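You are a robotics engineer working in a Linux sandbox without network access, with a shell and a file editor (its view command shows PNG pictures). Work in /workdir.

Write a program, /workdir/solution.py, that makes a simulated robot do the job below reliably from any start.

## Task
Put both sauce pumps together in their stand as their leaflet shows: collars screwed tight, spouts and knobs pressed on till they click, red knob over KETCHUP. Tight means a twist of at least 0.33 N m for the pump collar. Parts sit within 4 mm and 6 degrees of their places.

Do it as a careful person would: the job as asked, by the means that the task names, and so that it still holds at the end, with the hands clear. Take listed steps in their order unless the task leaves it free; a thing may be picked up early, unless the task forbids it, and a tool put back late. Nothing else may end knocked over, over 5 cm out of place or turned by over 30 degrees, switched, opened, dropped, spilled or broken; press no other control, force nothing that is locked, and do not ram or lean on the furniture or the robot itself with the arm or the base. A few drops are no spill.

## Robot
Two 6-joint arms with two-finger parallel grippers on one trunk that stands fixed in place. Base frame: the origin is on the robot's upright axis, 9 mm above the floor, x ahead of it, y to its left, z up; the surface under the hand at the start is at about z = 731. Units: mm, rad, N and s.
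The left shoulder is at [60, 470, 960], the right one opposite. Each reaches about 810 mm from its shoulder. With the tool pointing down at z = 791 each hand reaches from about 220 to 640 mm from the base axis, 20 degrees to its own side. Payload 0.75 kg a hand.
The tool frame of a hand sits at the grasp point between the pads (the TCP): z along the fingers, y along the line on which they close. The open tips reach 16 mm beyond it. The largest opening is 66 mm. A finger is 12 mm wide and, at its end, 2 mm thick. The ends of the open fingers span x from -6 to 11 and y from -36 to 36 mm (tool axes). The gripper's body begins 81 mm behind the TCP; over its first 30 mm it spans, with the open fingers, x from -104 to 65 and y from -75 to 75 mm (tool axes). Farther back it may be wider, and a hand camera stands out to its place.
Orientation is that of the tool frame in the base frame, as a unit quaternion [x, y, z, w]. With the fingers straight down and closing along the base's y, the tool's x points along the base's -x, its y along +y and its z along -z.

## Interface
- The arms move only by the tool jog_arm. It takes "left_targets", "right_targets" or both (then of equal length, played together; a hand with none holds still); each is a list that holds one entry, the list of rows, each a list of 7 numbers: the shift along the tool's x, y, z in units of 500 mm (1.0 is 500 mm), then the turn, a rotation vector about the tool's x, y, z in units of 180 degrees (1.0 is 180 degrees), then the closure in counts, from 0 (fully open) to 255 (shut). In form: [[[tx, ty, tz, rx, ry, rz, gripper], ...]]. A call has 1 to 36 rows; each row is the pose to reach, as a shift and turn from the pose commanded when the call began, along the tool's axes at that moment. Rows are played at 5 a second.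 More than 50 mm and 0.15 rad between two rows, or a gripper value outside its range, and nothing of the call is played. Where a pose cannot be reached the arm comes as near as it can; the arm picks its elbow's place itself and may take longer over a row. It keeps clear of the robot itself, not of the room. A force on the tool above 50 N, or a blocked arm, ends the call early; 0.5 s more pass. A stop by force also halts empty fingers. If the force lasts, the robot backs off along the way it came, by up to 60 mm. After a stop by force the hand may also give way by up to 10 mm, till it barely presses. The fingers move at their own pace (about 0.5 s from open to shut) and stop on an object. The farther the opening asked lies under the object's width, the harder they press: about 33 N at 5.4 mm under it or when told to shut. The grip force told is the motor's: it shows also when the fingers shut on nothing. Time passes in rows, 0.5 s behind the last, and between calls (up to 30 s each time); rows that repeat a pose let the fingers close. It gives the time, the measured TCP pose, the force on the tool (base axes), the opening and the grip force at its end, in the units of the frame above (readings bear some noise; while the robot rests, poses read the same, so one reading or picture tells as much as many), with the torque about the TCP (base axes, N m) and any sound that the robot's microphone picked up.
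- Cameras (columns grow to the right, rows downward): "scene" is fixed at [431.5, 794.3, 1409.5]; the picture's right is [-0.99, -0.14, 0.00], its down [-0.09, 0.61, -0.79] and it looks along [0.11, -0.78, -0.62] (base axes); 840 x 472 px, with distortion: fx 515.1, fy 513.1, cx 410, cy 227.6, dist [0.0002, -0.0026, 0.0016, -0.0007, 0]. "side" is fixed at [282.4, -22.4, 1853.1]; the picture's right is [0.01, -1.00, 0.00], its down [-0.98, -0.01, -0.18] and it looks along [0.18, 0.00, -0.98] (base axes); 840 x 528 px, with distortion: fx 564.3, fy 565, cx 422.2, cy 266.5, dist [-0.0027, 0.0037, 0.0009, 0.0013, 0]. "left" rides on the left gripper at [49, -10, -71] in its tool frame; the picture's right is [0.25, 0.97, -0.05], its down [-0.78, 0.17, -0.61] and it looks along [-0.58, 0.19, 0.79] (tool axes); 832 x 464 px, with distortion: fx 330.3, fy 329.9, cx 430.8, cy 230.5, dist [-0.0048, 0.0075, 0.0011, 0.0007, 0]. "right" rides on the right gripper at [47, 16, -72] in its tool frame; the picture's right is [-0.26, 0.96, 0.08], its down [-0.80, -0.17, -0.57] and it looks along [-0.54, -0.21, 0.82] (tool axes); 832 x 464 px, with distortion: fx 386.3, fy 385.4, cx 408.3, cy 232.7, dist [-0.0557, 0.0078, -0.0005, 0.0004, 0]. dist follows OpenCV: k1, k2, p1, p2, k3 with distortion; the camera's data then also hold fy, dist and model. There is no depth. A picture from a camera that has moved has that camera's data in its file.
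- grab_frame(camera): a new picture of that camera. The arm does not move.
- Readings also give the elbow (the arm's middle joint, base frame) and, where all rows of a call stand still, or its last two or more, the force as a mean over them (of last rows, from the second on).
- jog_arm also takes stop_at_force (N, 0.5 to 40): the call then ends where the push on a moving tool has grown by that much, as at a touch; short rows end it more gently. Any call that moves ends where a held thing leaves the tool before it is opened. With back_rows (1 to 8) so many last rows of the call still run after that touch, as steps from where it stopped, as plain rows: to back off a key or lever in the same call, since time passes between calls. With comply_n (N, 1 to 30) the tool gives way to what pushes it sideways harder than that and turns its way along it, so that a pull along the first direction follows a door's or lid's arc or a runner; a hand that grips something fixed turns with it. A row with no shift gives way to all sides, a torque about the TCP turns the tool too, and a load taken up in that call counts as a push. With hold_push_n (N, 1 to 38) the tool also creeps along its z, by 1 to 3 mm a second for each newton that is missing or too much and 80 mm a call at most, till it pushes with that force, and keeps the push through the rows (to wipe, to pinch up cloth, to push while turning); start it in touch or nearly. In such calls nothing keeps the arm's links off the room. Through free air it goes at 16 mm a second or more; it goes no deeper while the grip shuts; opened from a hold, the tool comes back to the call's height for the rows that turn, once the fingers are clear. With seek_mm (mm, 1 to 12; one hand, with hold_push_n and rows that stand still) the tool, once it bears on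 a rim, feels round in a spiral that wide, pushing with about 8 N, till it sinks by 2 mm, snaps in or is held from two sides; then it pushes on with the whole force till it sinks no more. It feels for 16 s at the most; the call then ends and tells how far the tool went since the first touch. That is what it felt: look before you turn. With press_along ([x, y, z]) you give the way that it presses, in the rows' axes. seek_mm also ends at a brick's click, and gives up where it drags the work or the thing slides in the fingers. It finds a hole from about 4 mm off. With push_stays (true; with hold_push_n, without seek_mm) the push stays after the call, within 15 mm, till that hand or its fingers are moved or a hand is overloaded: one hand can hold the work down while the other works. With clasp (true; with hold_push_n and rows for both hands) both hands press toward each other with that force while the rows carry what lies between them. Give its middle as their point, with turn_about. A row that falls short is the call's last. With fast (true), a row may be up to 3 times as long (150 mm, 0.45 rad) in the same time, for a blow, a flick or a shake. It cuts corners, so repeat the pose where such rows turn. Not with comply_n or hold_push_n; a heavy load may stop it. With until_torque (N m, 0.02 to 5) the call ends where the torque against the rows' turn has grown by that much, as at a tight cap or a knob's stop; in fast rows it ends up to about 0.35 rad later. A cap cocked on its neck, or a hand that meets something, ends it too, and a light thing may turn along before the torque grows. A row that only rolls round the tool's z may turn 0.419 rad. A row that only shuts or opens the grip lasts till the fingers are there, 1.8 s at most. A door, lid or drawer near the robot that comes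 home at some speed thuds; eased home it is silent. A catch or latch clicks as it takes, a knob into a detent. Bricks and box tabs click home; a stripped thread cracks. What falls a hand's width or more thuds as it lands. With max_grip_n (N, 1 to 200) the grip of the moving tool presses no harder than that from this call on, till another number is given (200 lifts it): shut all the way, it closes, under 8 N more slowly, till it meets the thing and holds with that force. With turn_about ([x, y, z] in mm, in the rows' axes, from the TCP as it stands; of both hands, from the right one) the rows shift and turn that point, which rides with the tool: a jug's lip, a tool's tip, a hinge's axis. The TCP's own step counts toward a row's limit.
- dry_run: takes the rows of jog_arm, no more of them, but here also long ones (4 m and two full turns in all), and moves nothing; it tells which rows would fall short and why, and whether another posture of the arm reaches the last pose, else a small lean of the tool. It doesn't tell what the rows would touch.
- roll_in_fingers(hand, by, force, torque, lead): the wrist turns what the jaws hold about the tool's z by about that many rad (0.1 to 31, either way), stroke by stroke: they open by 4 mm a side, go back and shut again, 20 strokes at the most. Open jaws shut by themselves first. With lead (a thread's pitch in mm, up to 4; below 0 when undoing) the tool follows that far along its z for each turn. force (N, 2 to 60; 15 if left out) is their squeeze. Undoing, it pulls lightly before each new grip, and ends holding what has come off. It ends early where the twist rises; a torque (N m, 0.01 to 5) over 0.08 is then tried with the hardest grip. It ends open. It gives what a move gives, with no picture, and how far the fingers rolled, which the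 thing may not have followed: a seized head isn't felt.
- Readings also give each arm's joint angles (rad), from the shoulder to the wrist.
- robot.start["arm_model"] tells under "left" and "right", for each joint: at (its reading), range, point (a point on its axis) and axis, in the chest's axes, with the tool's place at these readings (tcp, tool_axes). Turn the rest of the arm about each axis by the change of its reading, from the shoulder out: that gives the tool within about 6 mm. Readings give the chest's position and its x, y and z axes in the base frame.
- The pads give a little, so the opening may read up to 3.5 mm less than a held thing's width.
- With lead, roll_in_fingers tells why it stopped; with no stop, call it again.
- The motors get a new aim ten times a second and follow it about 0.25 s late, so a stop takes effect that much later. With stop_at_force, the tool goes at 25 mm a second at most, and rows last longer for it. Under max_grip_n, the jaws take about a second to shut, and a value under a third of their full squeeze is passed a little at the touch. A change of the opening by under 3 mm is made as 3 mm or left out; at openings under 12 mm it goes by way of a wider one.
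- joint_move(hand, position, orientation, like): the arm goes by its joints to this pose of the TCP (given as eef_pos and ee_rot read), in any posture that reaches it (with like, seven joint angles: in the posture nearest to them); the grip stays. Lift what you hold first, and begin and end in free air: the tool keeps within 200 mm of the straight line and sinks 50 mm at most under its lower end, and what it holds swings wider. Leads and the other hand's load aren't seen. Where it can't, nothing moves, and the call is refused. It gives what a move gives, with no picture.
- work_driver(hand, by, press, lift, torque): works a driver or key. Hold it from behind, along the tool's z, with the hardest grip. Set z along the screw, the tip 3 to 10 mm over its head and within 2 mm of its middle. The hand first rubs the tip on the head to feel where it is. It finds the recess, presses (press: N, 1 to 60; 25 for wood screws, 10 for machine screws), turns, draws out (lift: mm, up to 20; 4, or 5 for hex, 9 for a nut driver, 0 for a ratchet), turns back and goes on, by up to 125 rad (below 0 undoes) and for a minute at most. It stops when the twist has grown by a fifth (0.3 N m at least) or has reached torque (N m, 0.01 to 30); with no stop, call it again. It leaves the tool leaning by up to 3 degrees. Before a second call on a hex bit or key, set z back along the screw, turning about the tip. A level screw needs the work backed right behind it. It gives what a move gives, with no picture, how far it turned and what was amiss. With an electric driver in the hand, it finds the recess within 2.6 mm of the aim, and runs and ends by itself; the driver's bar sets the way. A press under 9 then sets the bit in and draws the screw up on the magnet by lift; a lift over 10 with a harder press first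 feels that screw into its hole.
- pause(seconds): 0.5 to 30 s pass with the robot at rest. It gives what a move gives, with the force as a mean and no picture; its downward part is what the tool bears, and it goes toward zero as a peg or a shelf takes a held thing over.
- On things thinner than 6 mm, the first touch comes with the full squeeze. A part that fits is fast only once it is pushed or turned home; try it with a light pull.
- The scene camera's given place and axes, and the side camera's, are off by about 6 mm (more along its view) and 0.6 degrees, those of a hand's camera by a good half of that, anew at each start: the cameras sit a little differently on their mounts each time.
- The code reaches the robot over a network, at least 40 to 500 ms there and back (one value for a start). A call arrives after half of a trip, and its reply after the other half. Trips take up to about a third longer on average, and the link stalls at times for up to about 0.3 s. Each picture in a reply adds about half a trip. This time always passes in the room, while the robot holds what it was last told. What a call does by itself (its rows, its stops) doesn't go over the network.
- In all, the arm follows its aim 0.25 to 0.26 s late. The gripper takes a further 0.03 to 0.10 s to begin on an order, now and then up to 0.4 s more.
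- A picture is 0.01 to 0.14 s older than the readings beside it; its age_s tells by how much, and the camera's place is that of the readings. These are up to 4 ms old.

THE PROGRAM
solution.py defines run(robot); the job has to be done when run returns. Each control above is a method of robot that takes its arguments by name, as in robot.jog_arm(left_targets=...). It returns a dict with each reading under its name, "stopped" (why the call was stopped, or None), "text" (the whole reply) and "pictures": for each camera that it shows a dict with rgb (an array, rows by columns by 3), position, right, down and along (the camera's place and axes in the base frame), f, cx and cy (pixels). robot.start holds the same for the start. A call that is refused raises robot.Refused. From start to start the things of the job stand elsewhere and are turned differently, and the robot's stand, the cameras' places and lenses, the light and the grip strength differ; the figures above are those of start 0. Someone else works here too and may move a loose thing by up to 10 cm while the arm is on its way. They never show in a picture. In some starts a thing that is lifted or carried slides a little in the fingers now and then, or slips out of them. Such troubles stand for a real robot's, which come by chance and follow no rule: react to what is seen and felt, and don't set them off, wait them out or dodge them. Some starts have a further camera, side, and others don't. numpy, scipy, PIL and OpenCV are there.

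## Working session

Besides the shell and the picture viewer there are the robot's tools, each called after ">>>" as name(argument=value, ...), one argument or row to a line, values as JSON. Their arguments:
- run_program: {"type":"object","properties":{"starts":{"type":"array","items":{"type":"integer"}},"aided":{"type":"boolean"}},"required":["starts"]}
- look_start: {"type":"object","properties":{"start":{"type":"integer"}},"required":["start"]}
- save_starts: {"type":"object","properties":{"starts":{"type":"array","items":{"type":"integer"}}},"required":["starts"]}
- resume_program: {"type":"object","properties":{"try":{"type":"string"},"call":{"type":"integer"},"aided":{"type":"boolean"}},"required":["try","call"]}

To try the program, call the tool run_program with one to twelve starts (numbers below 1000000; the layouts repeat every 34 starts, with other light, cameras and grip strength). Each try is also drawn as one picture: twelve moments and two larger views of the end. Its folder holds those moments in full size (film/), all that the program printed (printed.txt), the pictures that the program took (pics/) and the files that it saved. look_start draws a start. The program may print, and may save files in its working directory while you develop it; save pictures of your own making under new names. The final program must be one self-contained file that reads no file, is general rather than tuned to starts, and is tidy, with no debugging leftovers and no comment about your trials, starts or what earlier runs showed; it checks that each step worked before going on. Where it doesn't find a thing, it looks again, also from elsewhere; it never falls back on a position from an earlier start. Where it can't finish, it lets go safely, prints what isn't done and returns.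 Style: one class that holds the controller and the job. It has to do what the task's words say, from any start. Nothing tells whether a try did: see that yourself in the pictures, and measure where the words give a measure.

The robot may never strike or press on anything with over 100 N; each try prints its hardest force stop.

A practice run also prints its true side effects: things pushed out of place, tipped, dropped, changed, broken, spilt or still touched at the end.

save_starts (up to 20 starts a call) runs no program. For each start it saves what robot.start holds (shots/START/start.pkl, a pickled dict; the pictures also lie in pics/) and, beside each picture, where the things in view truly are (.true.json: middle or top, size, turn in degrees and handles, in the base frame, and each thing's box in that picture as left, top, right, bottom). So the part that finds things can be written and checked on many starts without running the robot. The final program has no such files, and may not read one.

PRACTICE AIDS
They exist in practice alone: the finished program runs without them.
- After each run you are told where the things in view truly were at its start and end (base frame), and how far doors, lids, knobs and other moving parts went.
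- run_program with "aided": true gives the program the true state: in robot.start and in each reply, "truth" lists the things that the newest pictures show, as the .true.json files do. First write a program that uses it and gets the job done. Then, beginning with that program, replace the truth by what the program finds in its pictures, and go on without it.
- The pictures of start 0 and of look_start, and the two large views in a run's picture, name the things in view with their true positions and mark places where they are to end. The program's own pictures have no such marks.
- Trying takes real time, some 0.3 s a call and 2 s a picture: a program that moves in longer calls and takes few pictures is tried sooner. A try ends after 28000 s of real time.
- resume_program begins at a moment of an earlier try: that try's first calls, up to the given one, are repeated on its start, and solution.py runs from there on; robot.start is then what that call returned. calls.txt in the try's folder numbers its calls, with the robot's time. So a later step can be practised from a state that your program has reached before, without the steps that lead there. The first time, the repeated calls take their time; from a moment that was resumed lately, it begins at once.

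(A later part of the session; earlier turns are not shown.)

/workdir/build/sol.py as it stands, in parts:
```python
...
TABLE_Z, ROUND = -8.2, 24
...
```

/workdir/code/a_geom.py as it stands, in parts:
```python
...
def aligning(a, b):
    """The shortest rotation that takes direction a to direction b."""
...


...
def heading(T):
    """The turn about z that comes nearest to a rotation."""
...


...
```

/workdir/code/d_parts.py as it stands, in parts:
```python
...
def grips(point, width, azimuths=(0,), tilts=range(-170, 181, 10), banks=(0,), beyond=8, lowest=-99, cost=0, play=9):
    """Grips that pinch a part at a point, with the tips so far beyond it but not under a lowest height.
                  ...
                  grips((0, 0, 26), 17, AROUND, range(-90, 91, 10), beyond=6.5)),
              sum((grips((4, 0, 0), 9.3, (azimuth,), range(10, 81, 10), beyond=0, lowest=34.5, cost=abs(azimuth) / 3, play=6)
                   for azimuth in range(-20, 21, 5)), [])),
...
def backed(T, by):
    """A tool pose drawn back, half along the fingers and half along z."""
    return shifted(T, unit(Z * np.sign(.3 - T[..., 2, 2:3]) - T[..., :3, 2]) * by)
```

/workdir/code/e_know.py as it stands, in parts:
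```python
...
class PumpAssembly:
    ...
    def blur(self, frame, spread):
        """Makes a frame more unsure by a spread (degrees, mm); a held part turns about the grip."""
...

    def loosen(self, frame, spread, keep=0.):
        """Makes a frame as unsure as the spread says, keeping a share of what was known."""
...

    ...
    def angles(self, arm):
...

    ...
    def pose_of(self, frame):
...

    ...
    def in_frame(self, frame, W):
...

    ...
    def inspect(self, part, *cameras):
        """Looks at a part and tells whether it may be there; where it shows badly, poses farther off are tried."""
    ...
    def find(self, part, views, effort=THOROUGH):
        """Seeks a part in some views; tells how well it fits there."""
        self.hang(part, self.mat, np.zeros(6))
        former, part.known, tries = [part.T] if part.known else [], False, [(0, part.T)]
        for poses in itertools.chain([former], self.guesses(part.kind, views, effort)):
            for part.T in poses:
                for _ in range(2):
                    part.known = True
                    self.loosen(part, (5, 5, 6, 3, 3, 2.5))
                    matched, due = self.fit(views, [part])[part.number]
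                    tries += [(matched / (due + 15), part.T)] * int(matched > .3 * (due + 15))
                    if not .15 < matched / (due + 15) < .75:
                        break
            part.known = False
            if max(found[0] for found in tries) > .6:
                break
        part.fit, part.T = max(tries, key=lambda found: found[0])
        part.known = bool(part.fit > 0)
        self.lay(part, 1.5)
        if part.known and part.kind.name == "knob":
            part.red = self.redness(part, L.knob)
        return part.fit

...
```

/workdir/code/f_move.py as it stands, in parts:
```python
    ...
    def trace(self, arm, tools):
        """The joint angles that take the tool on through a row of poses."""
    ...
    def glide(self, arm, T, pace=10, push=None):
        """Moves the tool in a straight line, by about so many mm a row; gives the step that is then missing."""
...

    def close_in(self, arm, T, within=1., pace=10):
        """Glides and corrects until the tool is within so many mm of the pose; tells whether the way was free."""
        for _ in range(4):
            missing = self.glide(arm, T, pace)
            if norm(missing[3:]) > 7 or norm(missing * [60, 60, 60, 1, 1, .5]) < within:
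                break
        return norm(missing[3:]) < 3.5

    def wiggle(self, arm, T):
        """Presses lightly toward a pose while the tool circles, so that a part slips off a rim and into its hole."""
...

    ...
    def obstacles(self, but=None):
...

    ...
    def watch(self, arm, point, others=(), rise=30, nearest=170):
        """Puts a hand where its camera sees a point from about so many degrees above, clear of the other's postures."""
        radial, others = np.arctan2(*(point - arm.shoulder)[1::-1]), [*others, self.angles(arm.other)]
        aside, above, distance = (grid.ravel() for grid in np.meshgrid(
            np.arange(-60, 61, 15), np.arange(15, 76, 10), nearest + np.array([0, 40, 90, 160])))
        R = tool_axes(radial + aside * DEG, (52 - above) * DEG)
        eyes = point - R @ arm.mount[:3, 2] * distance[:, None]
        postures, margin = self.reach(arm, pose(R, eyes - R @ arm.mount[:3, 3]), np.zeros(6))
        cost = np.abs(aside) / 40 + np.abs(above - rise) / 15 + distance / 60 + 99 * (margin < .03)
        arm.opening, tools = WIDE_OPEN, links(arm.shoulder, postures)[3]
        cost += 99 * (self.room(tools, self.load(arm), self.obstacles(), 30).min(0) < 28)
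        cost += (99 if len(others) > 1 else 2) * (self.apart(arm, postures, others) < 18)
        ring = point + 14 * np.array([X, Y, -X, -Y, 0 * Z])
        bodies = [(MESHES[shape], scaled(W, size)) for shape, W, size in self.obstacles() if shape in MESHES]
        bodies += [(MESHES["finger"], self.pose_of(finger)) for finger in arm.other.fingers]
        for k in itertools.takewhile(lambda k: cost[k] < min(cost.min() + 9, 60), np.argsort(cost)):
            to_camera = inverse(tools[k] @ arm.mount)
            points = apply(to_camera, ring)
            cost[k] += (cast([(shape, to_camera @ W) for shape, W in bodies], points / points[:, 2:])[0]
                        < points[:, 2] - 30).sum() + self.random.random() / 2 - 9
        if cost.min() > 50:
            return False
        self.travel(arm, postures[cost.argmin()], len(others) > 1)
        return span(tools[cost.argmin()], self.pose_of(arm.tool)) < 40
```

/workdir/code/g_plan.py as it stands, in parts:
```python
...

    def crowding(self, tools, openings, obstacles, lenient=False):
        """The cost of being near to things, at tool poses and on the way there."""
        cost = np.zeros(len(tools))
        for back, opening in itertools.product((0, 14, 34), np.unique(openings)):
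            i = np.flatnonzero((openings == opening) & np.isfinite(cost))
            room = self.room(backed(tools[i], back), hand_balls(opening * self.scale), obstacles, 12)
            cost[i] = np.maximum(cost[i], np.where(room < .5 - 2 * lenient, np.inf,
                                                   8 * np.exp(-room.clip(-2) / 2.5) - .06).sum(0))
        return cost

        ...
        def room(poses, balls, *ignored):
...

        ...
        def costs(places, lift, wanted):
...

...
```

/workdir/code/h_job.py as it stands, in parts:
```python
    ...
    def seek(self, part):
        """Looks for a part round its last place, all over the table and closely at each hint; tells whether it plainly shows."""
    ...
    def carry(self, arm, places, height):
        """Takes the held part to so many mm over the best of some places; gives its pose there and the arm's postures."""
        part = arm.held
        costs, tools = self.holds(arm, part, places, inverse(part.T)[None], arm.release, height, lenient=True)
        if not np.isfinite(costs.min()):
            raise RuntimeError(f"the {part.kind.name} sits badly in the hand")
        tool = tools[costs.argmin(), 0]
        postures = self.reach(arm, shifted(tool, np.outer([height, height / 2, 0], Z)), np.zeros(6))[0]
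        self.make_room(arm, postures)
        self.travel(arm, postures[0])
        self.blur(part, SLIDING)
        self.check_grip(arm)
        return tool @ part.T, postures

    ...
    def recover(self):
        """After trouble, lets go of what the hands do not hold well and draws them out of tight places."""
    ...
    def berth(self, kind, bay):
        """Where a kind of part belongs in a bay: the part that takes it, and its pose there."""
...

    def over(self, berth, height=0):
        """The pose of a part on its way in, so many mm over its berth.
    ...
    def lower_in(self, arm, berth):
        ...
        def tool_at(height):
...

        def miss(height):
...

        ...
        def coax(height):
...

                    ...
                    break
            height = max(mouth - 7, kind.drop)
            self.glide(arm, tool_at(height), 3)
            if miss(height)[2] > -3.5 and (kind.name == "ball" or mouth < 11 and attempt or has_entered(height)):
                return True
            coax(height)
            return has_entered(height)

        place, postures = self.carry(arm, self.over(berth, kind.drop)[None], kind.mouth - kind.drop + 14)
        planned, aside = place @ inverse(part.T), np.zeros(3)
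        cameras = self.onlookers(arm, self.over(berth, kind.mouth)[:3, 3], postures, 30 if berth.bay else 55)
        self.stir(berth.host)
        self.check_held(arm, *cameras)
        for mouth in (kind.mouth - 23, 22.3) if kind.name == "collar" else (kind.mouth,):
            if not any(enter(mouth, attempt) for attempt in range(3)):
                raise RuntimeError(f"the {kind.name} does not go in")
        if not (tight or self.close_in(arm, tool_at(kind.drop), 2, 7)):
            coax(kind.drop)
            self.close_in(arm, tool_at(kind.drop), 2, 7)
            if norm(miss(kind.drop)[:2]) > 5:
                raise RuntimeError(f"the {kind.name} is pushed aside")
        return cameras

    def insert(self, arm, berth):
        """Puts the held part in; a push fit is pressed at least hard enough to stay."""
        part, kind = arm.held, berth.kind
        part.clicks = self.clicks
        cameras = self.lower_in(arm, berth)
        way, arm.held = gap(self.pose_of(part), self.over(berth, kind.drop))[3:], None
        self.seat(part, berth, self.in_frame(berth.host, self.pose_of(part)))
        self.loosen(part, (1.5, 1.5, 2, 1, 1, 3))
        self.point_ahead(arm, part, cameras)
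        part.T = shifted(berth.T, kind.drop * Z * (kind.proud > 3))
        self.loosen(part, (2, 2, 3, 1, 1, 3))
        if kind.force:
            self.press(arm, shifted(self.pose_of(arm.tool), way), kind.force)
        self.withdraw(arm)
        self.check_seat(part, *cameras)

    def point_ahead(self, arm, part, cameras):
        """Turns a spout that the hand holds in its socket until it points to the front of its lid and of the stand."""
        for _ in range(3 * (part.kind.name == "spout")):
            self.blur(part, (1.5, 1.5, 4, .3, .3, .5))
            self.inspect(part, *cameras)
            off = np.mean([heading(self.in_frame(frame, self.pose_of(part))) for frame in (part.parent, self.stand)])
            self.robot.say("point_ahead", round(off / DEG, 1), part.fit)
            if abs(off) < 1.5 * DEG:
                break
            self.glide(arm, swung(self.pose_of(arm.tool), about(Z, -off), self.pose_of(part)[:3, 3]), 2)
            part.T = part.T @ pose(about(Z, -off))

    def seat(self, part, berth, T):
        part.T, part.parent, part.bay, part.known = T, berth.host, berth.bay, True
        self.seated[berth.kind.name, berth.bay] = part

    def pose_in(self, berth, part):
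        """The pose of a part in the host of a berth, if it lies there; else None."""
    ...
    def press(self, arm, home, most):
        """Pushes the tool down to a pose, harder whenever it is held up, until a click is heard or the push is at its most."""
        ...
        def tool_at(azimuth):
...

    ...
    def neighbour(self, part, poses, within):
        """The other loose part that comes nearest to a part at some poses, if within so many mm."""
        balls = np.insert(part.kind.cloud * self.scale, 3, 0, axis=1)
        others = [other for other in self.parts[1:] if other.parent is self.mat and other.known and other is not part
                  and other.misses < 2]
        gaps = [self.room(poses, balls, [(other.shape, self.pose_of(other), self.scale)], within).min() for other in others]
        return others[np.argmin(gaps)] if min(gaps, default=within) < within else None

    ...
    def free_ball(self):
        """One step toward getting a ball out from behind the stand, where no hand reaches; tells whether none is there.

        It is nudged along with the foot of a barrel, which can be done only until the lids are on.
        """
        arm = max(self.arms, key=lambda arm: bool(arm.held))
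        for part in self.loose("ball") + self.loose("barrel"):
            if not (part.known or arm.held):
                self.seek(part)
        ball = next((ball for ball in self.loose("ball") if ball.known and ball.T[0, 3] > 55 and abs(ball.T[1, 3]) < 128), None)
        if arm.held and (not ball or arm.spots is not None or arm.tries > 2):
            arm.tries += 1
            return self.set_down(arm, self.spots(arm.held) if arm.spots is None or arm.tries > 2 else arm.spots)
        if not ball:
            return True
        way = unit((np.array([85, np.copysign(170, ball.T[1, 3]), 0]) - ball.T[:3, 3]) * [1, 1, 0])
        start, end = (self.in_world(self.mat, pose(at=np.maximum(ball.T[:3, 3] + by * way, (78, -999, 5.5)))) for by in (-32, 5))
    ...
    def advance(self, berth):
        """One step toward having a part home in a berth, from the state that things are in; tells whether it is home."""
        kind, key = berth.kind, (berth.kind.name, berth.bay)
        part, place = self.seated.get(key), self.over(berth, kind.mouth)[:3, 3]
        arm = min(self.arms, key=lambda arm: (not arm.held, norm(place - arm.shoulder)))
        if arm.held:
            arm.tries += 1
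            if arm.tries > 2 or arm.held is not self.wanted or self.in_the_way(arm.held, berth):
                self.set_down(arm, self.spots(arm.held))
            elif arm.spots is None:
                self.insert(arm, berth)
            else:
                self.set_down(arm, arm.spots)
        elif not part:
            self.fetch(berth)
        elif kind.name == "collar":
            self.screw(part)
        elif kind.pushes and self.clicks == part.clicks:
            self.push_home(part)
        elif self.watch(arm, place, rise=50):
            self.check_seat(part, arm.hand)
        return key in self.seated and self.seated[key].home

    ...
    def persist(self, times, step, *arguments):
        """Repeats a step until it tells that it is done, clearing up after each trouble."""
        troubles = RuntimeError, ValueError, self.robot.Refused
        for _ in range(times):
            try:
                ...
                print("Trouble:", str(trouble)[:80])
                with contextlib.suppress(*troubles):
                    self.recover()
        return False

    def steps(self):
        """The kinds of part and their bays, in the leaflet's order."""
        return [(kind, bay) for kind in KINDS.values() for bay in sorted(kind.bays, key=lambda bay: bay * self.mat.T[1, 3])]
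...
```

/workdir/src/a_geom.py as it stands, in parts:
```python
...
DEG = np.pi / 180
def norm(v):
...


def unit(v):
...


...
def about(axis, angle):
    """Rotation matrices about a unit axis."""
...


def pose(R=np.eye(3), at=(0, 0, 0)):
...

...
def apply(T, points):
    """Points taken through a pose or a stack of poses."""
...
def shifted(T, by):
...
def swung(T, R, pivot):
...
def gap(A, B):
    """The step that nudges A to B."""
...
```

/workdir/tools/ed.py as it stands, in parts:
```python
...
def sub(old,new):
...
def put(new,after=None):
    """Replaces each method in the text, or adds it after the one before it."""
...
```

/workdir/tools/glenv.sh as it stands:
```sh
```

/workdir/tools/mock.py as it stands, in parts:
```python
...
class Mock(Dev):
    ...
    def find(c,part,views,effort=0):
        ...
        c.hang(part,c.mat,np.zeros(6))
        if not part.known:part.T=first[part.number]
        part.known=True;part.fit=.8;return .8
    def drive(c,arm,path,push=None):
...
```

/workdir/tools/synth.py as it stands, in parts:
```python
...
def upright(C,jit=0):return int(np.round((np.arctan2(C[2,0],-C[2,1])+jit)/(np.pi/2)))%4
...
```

```bash
cd /workdir && . tools/env.sh && grep -n -A5 "^def swung\|^def heading\|^def nudged\|^def gap\|^def span\|^def shifted" code/a_geom.py | cut -c1-160; cat > /tmp/e1.py <<'EOF'
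from ed import *
sub('''    """A tool pose drawn back, half along the fingers and half along z."""
    return shifted(T, unit(Z * np.sign(.3 - T[..., 2, 2:3]) - T[..., :3, 2]) * by)
''','''    """A tool pose drawn back, half along the fingers and half along z, but not along the line on which they close."""
    up = Z - T[..., :3, 1] * T[..., 2, 1:2]
    return shifted(T, unit(up * np.sign(.3 - T[..., 2, 2:3]) - T[..., :3, 2]) * by)
''')
sub("sum((grips((4, 0, 0), 9.3,","sum((grips((6.5, 0, 0), 9.3,")
put('''    def point_ahead(self, arm, part, cameras):
        """Turns a spout that the hand holds in its socket to the front; gives the tool's pose that also sets it upright."""
        tool = self.pose_of(arm.tool)
        for _ in range(3 * (part.kind.name == "spout")):
            self.blur(part, (1.5, 1.5, 4, .3, .3, .5))
            self.inspect(part, *cameras)
            W = self.pose_of(part)
            off = np.mean([heading(self.in_frame(frame, W)) for frame in (part.parent, self.stand)])
            righting = about(Z, -off) @ aligning(W[:3, 2], self.pose_of(part.parent)[:3, 2])
            tool = swung(self.pose_of(arm.tool), righting, apply(W, 7 * Z))
            self.robot.say("point_ahead", round(off / DEG, 1), gap(np.eye(4), part.T)[:2] / DEG, part.fit)
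            if abs(off) < 1.5 * DEG:
                break
            self.glide(arm, tool, 2)
            part.T = pose(at=part.T[:3, 3])
        return tool
''')
sub('''        self.point_ahead(arm, part, cameras)
        part.T = shifted(berth.T, kind.drop * Z * (kind.proud > 3))
        self.loosen(part, (2, 2, 3, 1, 1, 3))
        if kind.force:
            self.press(arm, shifted(self.pose_of(arm.tool), way), kind.force)
''','''        tool = self.point_ahead(arm, part, cameras)
        part.T = shifted(berth.T, kind.drop * Z * (kind.proud > 3))
        self.loosen(part, (2, 2, 3, 1, 1, 3))
        if kind.force:
            self.press(arm, shifted(tool, way), kind.force)
''')
sub('''        self.point_ahead(arm, part, cameras)
        self.press(arm, shifted(self.pose_of(arm.tool), (kind.seat[2] - part.T[2, 3] - 8) * Z), 46)
''','''        tool = self.point_ahead(arm, part, cameras)
        self.press(arm, shifted(tool, (kind.seat[2] - part.T[2, 3] - 8) * Z), 46)
''')
sub('''            if norm(missing[3:]) > 7 or norm(missing * [60, 60, 60, 1, 1, .5]) < within:
                break
''','''            if norm(missing * [60, 60, 60, 1, 1, .5]) < within:
                return True
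            if norm(missing[3:]) > 7:
                break
''')
sub('''        place, postures = self.carry(arm, self.over(berth, kind.drop)[None], kind.mouth - kind.drop + 14)
        planned''','''        def sink(height):
            for wiggles in range(3):
                if wiggles:
                    self.wiggle(arm, tool_at(height + max(-miss(height)[2] - 5, 0)))
                if self.close_in(arm, tool_at(height), 2, 7):
                    break
            if norm(miss(height)[:2]) > 5:
                raise RuntimeError(f"the {kind.name} is pushed aside")

        place, postures = self.carry(arm, self.over(berth, kind.drop)[None], kind.mouth - kind.drop + 14)
        planned''')
sub('''        if not (tight or self.close_in(arm, tool_at(kind.drop), 2, 7)):
            coax(kind.drop)
            self.close_in(arm, tool_at(kind.drop), 2, 7)
            if norm(miss(kind.drop)[:2]) > 5:
                raise RuntimeError(f"the {kind.name} is pushed aside")
        return cameras
''','''        if not tight:
            for height in [mouth - 20] * (mouth - kind.drop > 40) + [kind.drop]:
                sink(height)
        return cameras
''')
sub('''        radial, others = np.arctan2(*(point - arm.shoulder)[1::-1]), [*others, self.angles(arm.other)]
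''','''        if arm.held:
            return False
        radial, others = np.arctan2(*(point - arm.shoulder)[1::-1]), [*others, self.angles(arm.other)]
''')
sub('''Puts a hand where its camera sees''','''Puts an empty hand where its camera sees''')
sub('''            if not (part.known or arm.held):
                self.seek(part)''','''            if not part.known:
                self.seek(part)''')
sub('''        if not np.isfinite(costs.min()):
            raise RuntimeError(f"the {part.kind.name} sits badly in the hand")
        tool = tools[costs.argmin(), 0]
''','''        if not np.isfinite(costs.min()):
            raise RuntimeError(f"the {part.kind.name} sits badly in the hand")
        may_roll = (places[:, 2, 2] < .9) & (part.kind.turns == ROUND)
        tool = tools[(costs[:, 0] + 10 * may_roll).argmin(), 0]
''')
put('''    def clearance(self, part, poses, obstacles, far):
        """How near a part comes to some obstacles at any of some poses, up to far."""
        return self.room(poses, np.insert(part.kind.cloud * self.scale, 3, 0, axis=1), obstacles, far).min()
''',after="obstacles")
sub('''        balls = np.insert(part.kind.cloud * self.scale, 3, 0, axis=1)
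        others = [other''','''        others = [other''')
sub('''[self.room(poses, balls, [(other.shape, self.pose_of(other), self.scale)], within).min() for other in others]''','''[self.clearance(part, poses, [(other.shape, self.pose_of(other), self.scale)], within) for other in others]''')
sub('''                    tries += [(matched / (due + 15), part.T)] * int(matched > .3 * (due + 15))
''','''                    if matched > .3 * (due + 15) and self.clearance(part, self.pose_of(part)[None], self.obstacles(part), 12) < 12:
                        tries.append((matched / (due + 15), part.T))
''')
sub('''"""Seeks a part in some views; tells how well it fits there."""''','''"""Seeks a part in some views, anywhere but in mid-air; tells how well it fits there."""''')
sub('''        """Repeats a step until it tells that it is done, clearing up after each trouble."""
        troubles = RuntimeError, ValueError, self.robot.Refused
''','''        """Repeats a step until it tells that it is done, clearing up after each trouble, unless the same one keeps coming."""
        troubles, met = (RuntimeError, ValueError, self.robot.Refused), []
''')
sub('''                with contextlib.suppress(*troubles):
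                    self.recover()
''','''                with contextlib.suppress(*troubles):
                    self.recover()
                met.append(str(trouble))
                if met.count(met[-1]) > 9:
                    break
''')
EOF
python /tmp/e1.py && python tools/build.py && ls runs | sed 's/_start.*//' | uniq -c | tr '\n' ' '; grep -l "has left\|left the tool\|not in the grip" runs/*/trace.txt | head -50
```

```text
80:def shifted(T, by):
81-    return pose(at=by) @ T
82-
83-
84:def swung(T, R, pivot):
85-    return pose(R, pivot - R @ pivot) @ T
86-
87-
88-def scaled(T, scale):
89-    return T * [scale, scale, scale, 1]
--
96:def nudged(T, step):
97-    """The pose turned about its own origin by step[:3] and shifted by step[3:]."""
98-    return pose(turn(step[..., :3]) @ T[..., :3, :3], T[..., :3, 3] + step[..., 3:])
99-
100-
101:def gap(A, B):
102-    """The step that nudges A to B."""
103-    R = B[..., :3, :3] @ np.swapaxes(A[..., :3, :3], -1, -2)
104-    return np.concatenate([turn_vector(R), B[..., :3, 3] - A[..., :3, 3]], -1)
105-
106-
107:def span(A, B, lever=200):
108-    """How far apart two poses are, with the turn counted at a lever."""
109-    step = gap(A, B)
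110-    return np.maximum(lever * norm(step[..., :3]), norm(step[..., 3:]))
111-
112-
113:def heading(T):
114-    """The turn about z that comes nearest to a rotation."""
115-    return np.arctan2(T[..., 1, 0] - T[..., 0, 1], T[..., 0, 0] + T[..., 1, 1])
116-
117-
118-# --------------------------------------------------------------------------------------------------- shapes
2079 lines 445609 bytes
      1 002       1 004       6 005       2 006       1 007       1 008       1 009       3 010       1 011       1 012       3 013       4 015       4 016       1 017       4 018       4 019       4 020       4 021       4 022       8 023       4 024 runs/015_start3/trace.txt
runs/015_start6/trace.txt
runs/016_start18/trace.txt
runs/017_start20/trace.txt
runs/020_start78/trace.txt
runs/020_start86/trace.txt
runs/021_start69/trace.txt
runs/021_start75/trace.txt
runs/021_start86/trace.txt
runs/022_start105/trace.txt
runs/022_start66/trace.txt
runs/023_start106/trace.txt
runs/023_start107/trace.txt
```

```bash
cd /workdir && . tools/env.sh && cat tools/dev.py
```

```text
"""Development wrapper: logs calls, looks and states. Options in /workdir/dev.json."""
import sys,os,json,pickle,gzip,time,glob,traceback,shutil,functools,numpy as np
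sys.path[:0]=['/workdir/build']
import sol
from sol import *
np.set_printoptions(precision=1,suppress=True,linewidth=170)
def desc(T):z=T[:3,2];return f'{T[:3,3]} t{np.degrees(np.arccos(np.clip(-z[2],-1,1))):.0f} a{np.degrees(np.arctan2(z[1],z[0])):.0f}'
def pdesc(T):return f'{T[:3,3]} tilt {np.degrees(np.arccos(np.clip(T[2,2],-1,1))):.1f} yaw {np.degrees(heading(T)):.1f}'
def short(v):
    if isinstance(v,Record):
        if hasattr(v,'hand'):return v.hand
        if hasattr(v,'kind'):return f'{v.kind.name}#{getattr(v,"number",v.bay)}'
        if hasattr(v,'name'):return v.name
        if hasattr(v,'number'):return str(v.shape)
        return '{'+' '.join(f'{k}={short(x)}' for k,x in vars(v).items())+'}'
    if isinstance(v,np.ndarray):return desc(v) if v.shape==(4,4) else str(v) if v.size<8 else f'arr{v.shape}'
    if isinstance(v,(tuple,list)):return '('+','.join(short(x) for x in v[:6])+')'
    if isinstance(v,dict):return ','.join(map(str,v))
    if isinstance(v,float):return f'{v:.2f}'
    return str(v)
def save(c,path):
    d={k:v for k,v in vars(c).items() if k not in('robot','net')}
    d['views']=[Record(**{**vars(v),'depth':None}) for v in c.views]
    with gzip.open(path,'wb',1) as f:pickle.dump(d,f)
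def load(path,robot=None,cls=None):
    c=object.__new__(cls or PumpAssembly);vars(c).update(pickle.load(gzip.open(path)));c.robot=robot;c.net=sol.load_net()
    if not hasattr(c,'mat'):
        c.mat,c.stand=c.frames[:2];c.mat.shape,c.stand.shape='mat','stand';c.stand.T=np.eye(4);c.landmarks.pop(1);c.stand.kind,c.stand.bay,c.stand.fit=STAND,None,None;c.parts.insert(0,c.stand);c.surveyed=True;c.clicks=0
        for p in c.seated.values():
            if p.parent is c.mat:p.parent=c.stand
            if p.kind.name in('ball','spring'):p.T=pose(at=KINDS[p.kind.name].seat)
        for a in c.arms:a.squeeze=200;a.last_opening=a.opening
    if not hasattr(c,'moves'):
        c.moves=0
        for v in c.views:v.moves=-1
    for v in c.views:v.depth=np.broadcast_to(1e4,v.labels.shape)
    if not hasattr(c,'troubled'):c.troubled=False;c.wanted=c.arms[0].held or c.arms[1].held
    for p in c.parts:
        if not hasattr(p,"flat"):p.flat=True
        if not hasattr(p,'misses'):p.misses=0;p.doubted=False
        p.kind=KINDS.get(p.kind.name,STAND)
        if not hasattr(p,'home'):p.home=p.bay is not None;p.picks=p.turned=p.clicks=0
    return c
class Logged:
    def __init__(s,robot,n=0):s.r=robot;s.start=robot.start;s.n=n;s.t=robot.start.get('time',0);s.f=open('trace.txt','w',1);s.depth=0;s.log=open('calls.pkl','wb');s.looks=open('looks.pkl','wb');s.pic={};s.truth=None;s.mark=n;s.began=time.time();s.fits={}
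    def say(s,*a):print(f'{s.n:4} {s.t:6.1f} '+' '*s.depth,*a,file=s.f)
    c=None;plan=None
    def drop(s,k):
        """opens the fingers during a carry, once for each entry of OPT drops"""
        arm=next((a for a in (s.c.arms if s.c else []) if a.held and a.hand+'_targets' in k),None)
        if not arm or arm.opening or arm.held.shape not in OPT.get('drops',[]):return False
        if s.plan is None or s.plan[0] is not arm.held:s.plan=[arm.held,np.random.randint(4,42)]
        rows=k[arm.hand+'_targets'][0];at=s.plan[1];s.plan[1]-=len(rows)
        if at>=len(rows) or at>29:return False
        at=max(at,0);rows=(rows+rows[-1:]*3)[:at+3];g=int(max(255-255*(arm.width+12)/66,0))
        k[arm.hand+'_targets']=[rows[:at]+[r[:6]+[g] for r in rows[at:]]+rows[-1:]*4];OPT['drops'].remove(arm.held.shape);s.plan=None;return True
    def __getattr__(s,name):
        def call(**k):
            if s.n-s.mark>OPT.get('patience',130) or time.time()-s.began>60*OPT.get('minutes',70):raise SystemExit('dev limit')
            fake=name=='jog_arm' and s.drop(k)
            try:r=getattr(s.r,name)(**k)
            except s.r.Refused as e:s.say('REFUSED',name,e);raise
            if fake:r['stopped']='stopped: TEST DROP';s.mark=s.n
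            s.n+=1;s.t=r.get('time',s.t)
            for cam in r.get('pictures') or {}:s.pic[cam]=s.n
            if r.get('truth'):s.truth=r['truth']
            pickle.dump((s.n,name,k,{a:b for a,b in r.items() if a!='pictures'}),s.log);s.log.flush()
            ex=[l for l in r['text'].split('\n') if 'ound' in l and 'round' not in l or 'heard' in l or 'microph' in l]
            if r.get('stopped') or ex:s.say('!!',r.get('stopped'),*ex)
            return r
        return s.r.Refused if name=='Refused' else call
QUIET=set('''unexplained scatter look_from get_clear loose blur neighbour in_the_way take onlookers point_ahead scale add_part listen add_frame loosen size angles base_of pose_of in_world in_frame hang twists belief believe in_sight fit take_in look ground guesses lay note_pose note play drive reach
 cruise trace room obstacles load apart routes grips_of crowding strain holds spots berth over stir check_grip grips_well advance check_held make_room run pictures persist steps seat pose_in fetch lower_in'''.split())
class Dev(PumpAssembly):
    def steps(c):return [(k,b) for k,b in super().steps() if not((k.name,b) in c.seated and c.seated[k.name,b].home) and k.name not in OPT.get('skip',[]) and b*OPT.get('bay',0)>=0]
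    def persist(c,times,step,*a):return True if step==c.survey and c.surveyed else super().persist(times,step,*a)
    def take_in(c,pictures,*a,**k):
        t=time.process_time();r=super().take_in(pictures,*a,**k);R=c.robot
        frames=[(f.shape,c.pose_of(f),c.size(f),getattr(f,'fit',None),f.number,bool(f.parent and f.parent.arm)) for f in c.frames if f.shape and f.known]
        for name,v in zip(pictures,c.views[-len(pictures):]):
            pickle.dump(dict(n=R.pic.get(name,0),name=name,pic={k:x for k,x in pictures[name].items() if k!='rgb'},labels=cv2.imencode('.png',v.labels)[1],C=c.pose_of(v.camera),frames=frames,truth=R.truth,
                             offsets=c.offsets,tools={a.hand:(c.pose_of(a.tool),float(a.width),c.angles(a)) for a in c.arms}),R.looks)
        R.looks.flush();R.fits={p.number:p.fit for p in c.parts};R.say('look',*pictures,f'stand {r:.2f}',' '.join(f'{p.kind.name[:3]}{p.number}:{p.fit:.2f}' for p in c.parts if p.fit is not None and (p.fit<.6 or p.parent.arm or p is getattr(c,'focus',None))),f'({time.process_time()-t:.1f}s)',
                              *[f'held {pdesc(c.pose_of(a.held))}' for a in c.arms if a.held]);return r
def traced(name):
    f=getattr(PumpAssembly,name)
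    def g(c,*a,**k):
        R=c.robot
        if name in OPT.get('keep',['put_in','insert','screw','seek','set_down','pick','push_home','recover']):
            vs=c.views;c.views=[Record(**{**vars(v),'rgb':None}) for v in vs] if c.seated else vs;save(c,f'state_{R.n:04}_{name}.pkl');c.views=vs
        if name=='approach':c.focus=a[1]
        if name in('put_in','screw','push_home'):
            R.mark=R.n;R.say('real',round((time.time()-R.began)/60,1))
            if name=='put_in' and a[0].name==OPT.get('until'):raise SystemExit('dev end')
        leaf=name in('glide','open_to','travel','hop','find','plan','choose','redness','inspect')
        if not leaf and name!='close_in':R.say(name,*map(short,a),*[f'{x}={short(y)}' for x,y in k.items()])
        R.depth+=1;t=time.process_time()
        try:r=f(c,*a,**k)
        except Exception as e:R.say('xx',name,repr(e)[:200]);raise
        finally:R.depth-=1
        t=time.process_time()-t;t=f'({t:.1f}s)' if t>.3 else ''
        if name=='glide':e=gap(a[1],c.pose_of(a[0].tool));R.say(name,a[0].hand,desc(a[1]),'err',e[3:],np.degrees(e[:3]),'F',a[0].force,'Mz',a[0].moment[2],'w',a[0].width,*map(short,k.values()))
        elif name=='open_to':R.say(name,a[0].hand,short(float(a[1])),'->',a[0].width)
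        elif name in('travel','hop'):R.say(name,a[0].hand,desc(c.pose_of(a[0].tool)),'err',gap(links(a[0].shoulder,a[1])[3],c.base_of(a[0].tool))[3:] if a[1:] else '',t)
        elif name=='find':R.say(name,short(a[0]),f'{a[0].fit:.2f}',pdesc(c.pose_of(a[0])),t)
        elif name=='inspect':
            if a[0].fit is not None and a[0].fit!=R.fits.get(a[0].number):R.say('refit',short(a[0]),f'{a[0].fit:.2f}',pdesc(c.pose_of(a[0])),t)
        elif leaf:R.say(name,*map(short,a),'->',short(r),t)
        elif r is not None and name not in('carry',) and not(name in('close_in','watch') and r):R.say(' ->',short(r))
        return r
    return g
OPT=json.load(open('/workdir/dev.json')) if os.path.exists('/workdir/dev.json') else {}
if '_start' in os.getcwd():OPT.update(OPT.get('per',{}).get(os.getcwd().split('_start')[1].split('_')[0],{}))
for n,f in vars(PumpAssembly).items():
    if callable(f) and n not in QUIET and n not in OPT.get('quiet',[]) and not n.startswith('_') and not isinstance(f,staticmethod):setattr(Dev,n,traced(n))
def run(robot):
    t0=time.process_time();open('code.py.txt','w').write(open('/workdir/build/sol.py').read().split('\nWEIGHTS = ')[0])
    if robot.start.get('time',0)>0:
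        here=os.getcwd().split('_start')[1].split('_')[0]
        path=[p for p in OPT['states'] if p.split('_start')[1].split('/')[0].split('_')[0]==here][0];R=Logged(robot,int(path.split('state_')[1][:4]));c=load('/workdir/runs/'+path,R,Dev)
    else:R=Logged(robot);c=Dev(R)
    R.c=c
    try:
        if OPT.get('script'):exec(open('/workdir/'+OPT['script']).read(),{**globals(),'c':c,'R':R})
        else:c.run()
    except SystemExit as e:R.say(e);print(e)
    except Exception:R.say(traceback.format_exc());print(traceback.format_exc()[-400:])
    save(c,f'state_{R.n:04}_end.pkl');print(f'calls {R.n} time {R.t:.0f} cpu {time.process_time()-t0:.0f} seated {len(c.seated)}')
```

```bash
cd /workdir && . tools/env.sh && cat > tools/slips.py <<'EOF'
"""python tools/slips.py : real slips by pick number"""
import glob,re,sys
for f in sorted(glob.glob('/workdir/runs/%s*/trace.txt'%(sys.argv[1] if sys.argv[1:] else ''))):
    n=0;out=[];t0=0;names=[]
    for l in open(f):
        w=l.split()
        if len(w)>4 and w[2]=='pick':n+=1;part=w[4].split('#')[0];names.append(part)
        if len(w)>4 and w[2]=='open_to' and w[4]=='0.00':t0=float(w[1])
        if len(w)>3 and w[2]=='!!' and 'left the tool' in l and n:out.append(f'{n}:{part}+{float(w[1])-t0:.0f}s@{float(w[1]):.0f}')
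    print(f.split('/')[-2].replace('_start','_'),f'[{n}]',*out,end=' | ')
EOF
python tools/slips.py
```

```text
015_1 [2] | 015_3 [2] | 015_4 [12] | 015_6 [1] 1:pan+6s@60 | 016_18 [14] 5:lid+8s@214 | 016_20 [17] | 016_29 [20] | 016_4 [19] | 017_20 [6] | 018_20 [0] | 018_3 [0] | 018_4 [0] | 018_7 [0] | 019_20 [14] | 019_3 [25] | 019_4 [13] | 019_7 [5] | 020_69 [18] | 020_74 [23] | 020_78 [18] 6:lid+10s@272 | 020_86 [17] 1:pan+32s@85 | 021_69 [10] 1:pan+10s@66 | 021_71 [31] | 021_75 [28] 24:spout+2s@1402 | 021_86 [3] 1:pan+2s@61 2:pan+75s@158 | 022_105 [3] | 022_46 [9] | 022_66 [20] | 022_88 [9] | 023_106 [4] | 023_107 [14] | 023_108 [6] | 023_109 [4] | 023_110 [1] | 023_111 [7] | 023_112 [3] | 023_113 [5] | 024_137 [25] | 024_139 [27] | 024_145 [28] | 024_148 [10] | 
```

```bash
cd /workdir && . tools/env.sh && grep -h " !! " runs/02[1-4]*/trace.txt | sed -E 's/^ *[0-9]+ +[0-9.]+ +//' | sort | uniq -c | sort -rn | head; for r in runs/02[1234]*; do echo -n "$(basename $r): "; grep " xx " $r/trace.txt | grep -o "xx \(pick\|carry\|insert\|set_down\|push_home\|screw\) .*" | sed -E "s/RuntimeError//" | uniq -c | tr -s ' ' | tr '\n' ';' | cut -c1-420; echo; done
```

```text
     20 !! stopped: TEST DROP
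     19 !! None heard: snap
      5 !! None heard: thud
      2 !! stopped: TEST DROP heard: thud
      1 !! stopped in row 6 (left hand): the held thing left the tool; the commanded pose is now the measured one
      1 !! stopped in row 5 (left hand): the held thing left the tool; the commanded pose is now the measured one
      1 !! stopped in row 5 (left hand): the arm was blocked; the commanded pose is now the measured one
      1 !! stopped in row 25 (left hand): the held thing left the tool; the commanded pose is now the measured one
      1 !! stopped in row 10 (left hand): the held thing left the tool; the commanded pose is now the measured one heard: thud, thud
021_start69:  1 xx carry ('the left arm was stopped in row 25 (left hand): the held thing left the tool; the commanded pose is now the measured one'); 1 xx insert ('the left arm was stopped in row 25 (left hand): the held thing left the tool; the commanded pose is now the measured one'); 1 xx pick ('the barrel has moved');

021_start71:  1 xx insert ('the pan is not in its place'); 2 xx pick ('the way to the spout is blocked'); 3 xx set_down ('the spout does not go in'); 1 xx pick ('the way to the spout is blocked');

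021_start75:  1 xx pick ('the ball has moved'); 1 xx pick ('the spring is not in the grip'); 1 xx pick ('the spring has slid in the grip'); 2 xx insert ('the spout has slid in the grip'); 1 xx pick ('the left arm was stopped in row 6 (left hand): the held thing left the tool; the commanded pose is now the measured one'); 7 xx push_home ('the left arm was left short of its aim'); 2 xx insert ('the spout has slid in the grip'); 1 x

021_start86:  1 xx pick ('the left arm was stopped in row 5 (left hand): the held thing left the tool; the commanded pose is now the measured one'); 1 xx insert ('the pan does not go in'); 1 xx carry ('the left arm was stopped in row 10 (left hand): the held thing left the tool; the commanded pose is now the measured one'); 1 xx insert ('the left arm was stopped in row 10 (left hand): the held thing left the tool; the commanded p

022_start105:  1 xx carry ('the left arm was stopped: TEST DROP'); 1 xx insert ('the left arm was stopped: TEST DROP'); 1 xx insert ('the jar is not in the grip');

022_start46:  2 xx pick ('the jar has moved');

022_start66:  1 xx carry ('the left arm was stopped: TEST DROP'); 1 xx insert ('the left arm was stopped: TEST DROP'); 1 xx pick ('the pan has moved'); 1 xx pick ('the pan is not in the grip'); 1 xx carry ('the right arm was stopped: TEST DROP'); 1 xx set_down ('the right arm was stopped: TEST DROP'); 1 xx carry ('the left arm was stopped: TEST DROP'); 1 xx insert ('the left arm was stopped: TEST DROP');

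022_start88:  1 xx carry ('the spout sits badly in the hand'); 1 xx insert ('the spout sits badly in the hand'); 1 xx carry ('the spout sits badly in the hand'); 1 xx insert ('the spout sits badly in the hand'); 1 xx push_home ('the way to the spout is blocked');

023_start106:  1 xx carry ('the left arm was stopped: TEST DROP'); 1 xx insert ('the left arm was stopped: TEST DROP'); 1 xx carry ('the right arm was stopped: TEST DROP'); 1 xx insert ('the right arm was stopped: TEST DROP'); 1 xx pick ('the grate is not in the grip');

023_start107:  1 xx carry ('the right arm was stopped: TEST DROP'); 1 xx insert ('the right arm was stopped: TEST DROP'); 1 xx pick ('the way to the pan is blocked'); 1 xx pick ('the pan has moved'); 1 xx pick ('the way to the pan is blocked'); 1 xx carry ('the right arm was stopped: TEST DROP'); 1 xx set_down ('the right arm was stopped: TEST DROP'); 1 xx pick ('the way to the pan is blocked'); 1 xx pick ('the pan is not in the g

023_start108:  1 xx carry ('the left arm was stopped: TEST DROP'); 1 xx insert ('the left arm was stopped: TEST DROP'); 1 xx carry ('the right arm was stopped: TEST DROP'); 1 xx insert ('the right arm was stopped: TEST DROP'); 1 xx insert ('the left arm was stopped: TEST DROP');

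023_start109:  2 xx insert ('the left arm was stopped: TEST DROP'); 1 xx pick ('the right arm was stopped: TEST DROP'); 1 xx insert ('the right arm was stopped: TEST DROP');

023_start110:  1 xx insert ('the left arm was stopped: TEST DROP');

023_start111:  1 xx set_down ('the left arm was stopped: TEST DROP'); 1 xx carry ('the right arm was stopped: TEST DROP'); 2 xx insert ('the right arm was stopped: TEST DROP');

023_start112:  1 xx carry ('the left arm was stopped: TEST DROP'); 2 xx insert ('the left arm was stopped: TEST DROP');

023_start113:  1 xx pick ('the grate has moved'); 1 xx insert ('the right arm was stopped: TEST DROP');

024_start137:  1 xx insert ('the barrel is pushed aside'); 1 xx pick ('the collar has moved'); 1 xx push_home ('the left arm was stopped in row 5 (left hand): the arm was blocked; the commanded pose is now the measured one');

024_start139:  1 xx insert ('the spout is not in its place'); 1 xx pick ('the way to the spout is blocked'); 1 xx insert ('the spout is not in its place');

024_start145:  1 xx insert ('the barrel is pushed aside'); 1 xx pick ('the way to the knob is blocked'); 1 xx push_home ('the way to the knob is blocked'); 1 xx insert ('the spout is not in its place'); 1 xx pick ('the spout has moved');

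024_start148:  1 xx pick ('the lid has moved');
```

```bash
cd /workdir && . tools/env.sh; time python tools/mock.py 018_20 .03 2>&1 | tail -8; tail -n 2 /tmp/train11.log; cat dev.json; cat solution.py
```

```text
Trouble: the right arm was blocked
Trouble: the right arm was blocked
Trouble: the right arm was blocked
Trouble: the right arm was blocked
Trouble: the right arm was blocked
Trouble: the right arm was blocked
Both pumps are put together.
calls 481 time 1305
497 [1.0147 0.7685] 158
{"minutes": 80, "patience": 170}
import sys
sys.path[:0] = ['/workdir/tools']


def run(robot):
    import dev
    dev.run(robot)
real	0m17.706s
user	0m12.254s
sys	0m0.168s
```

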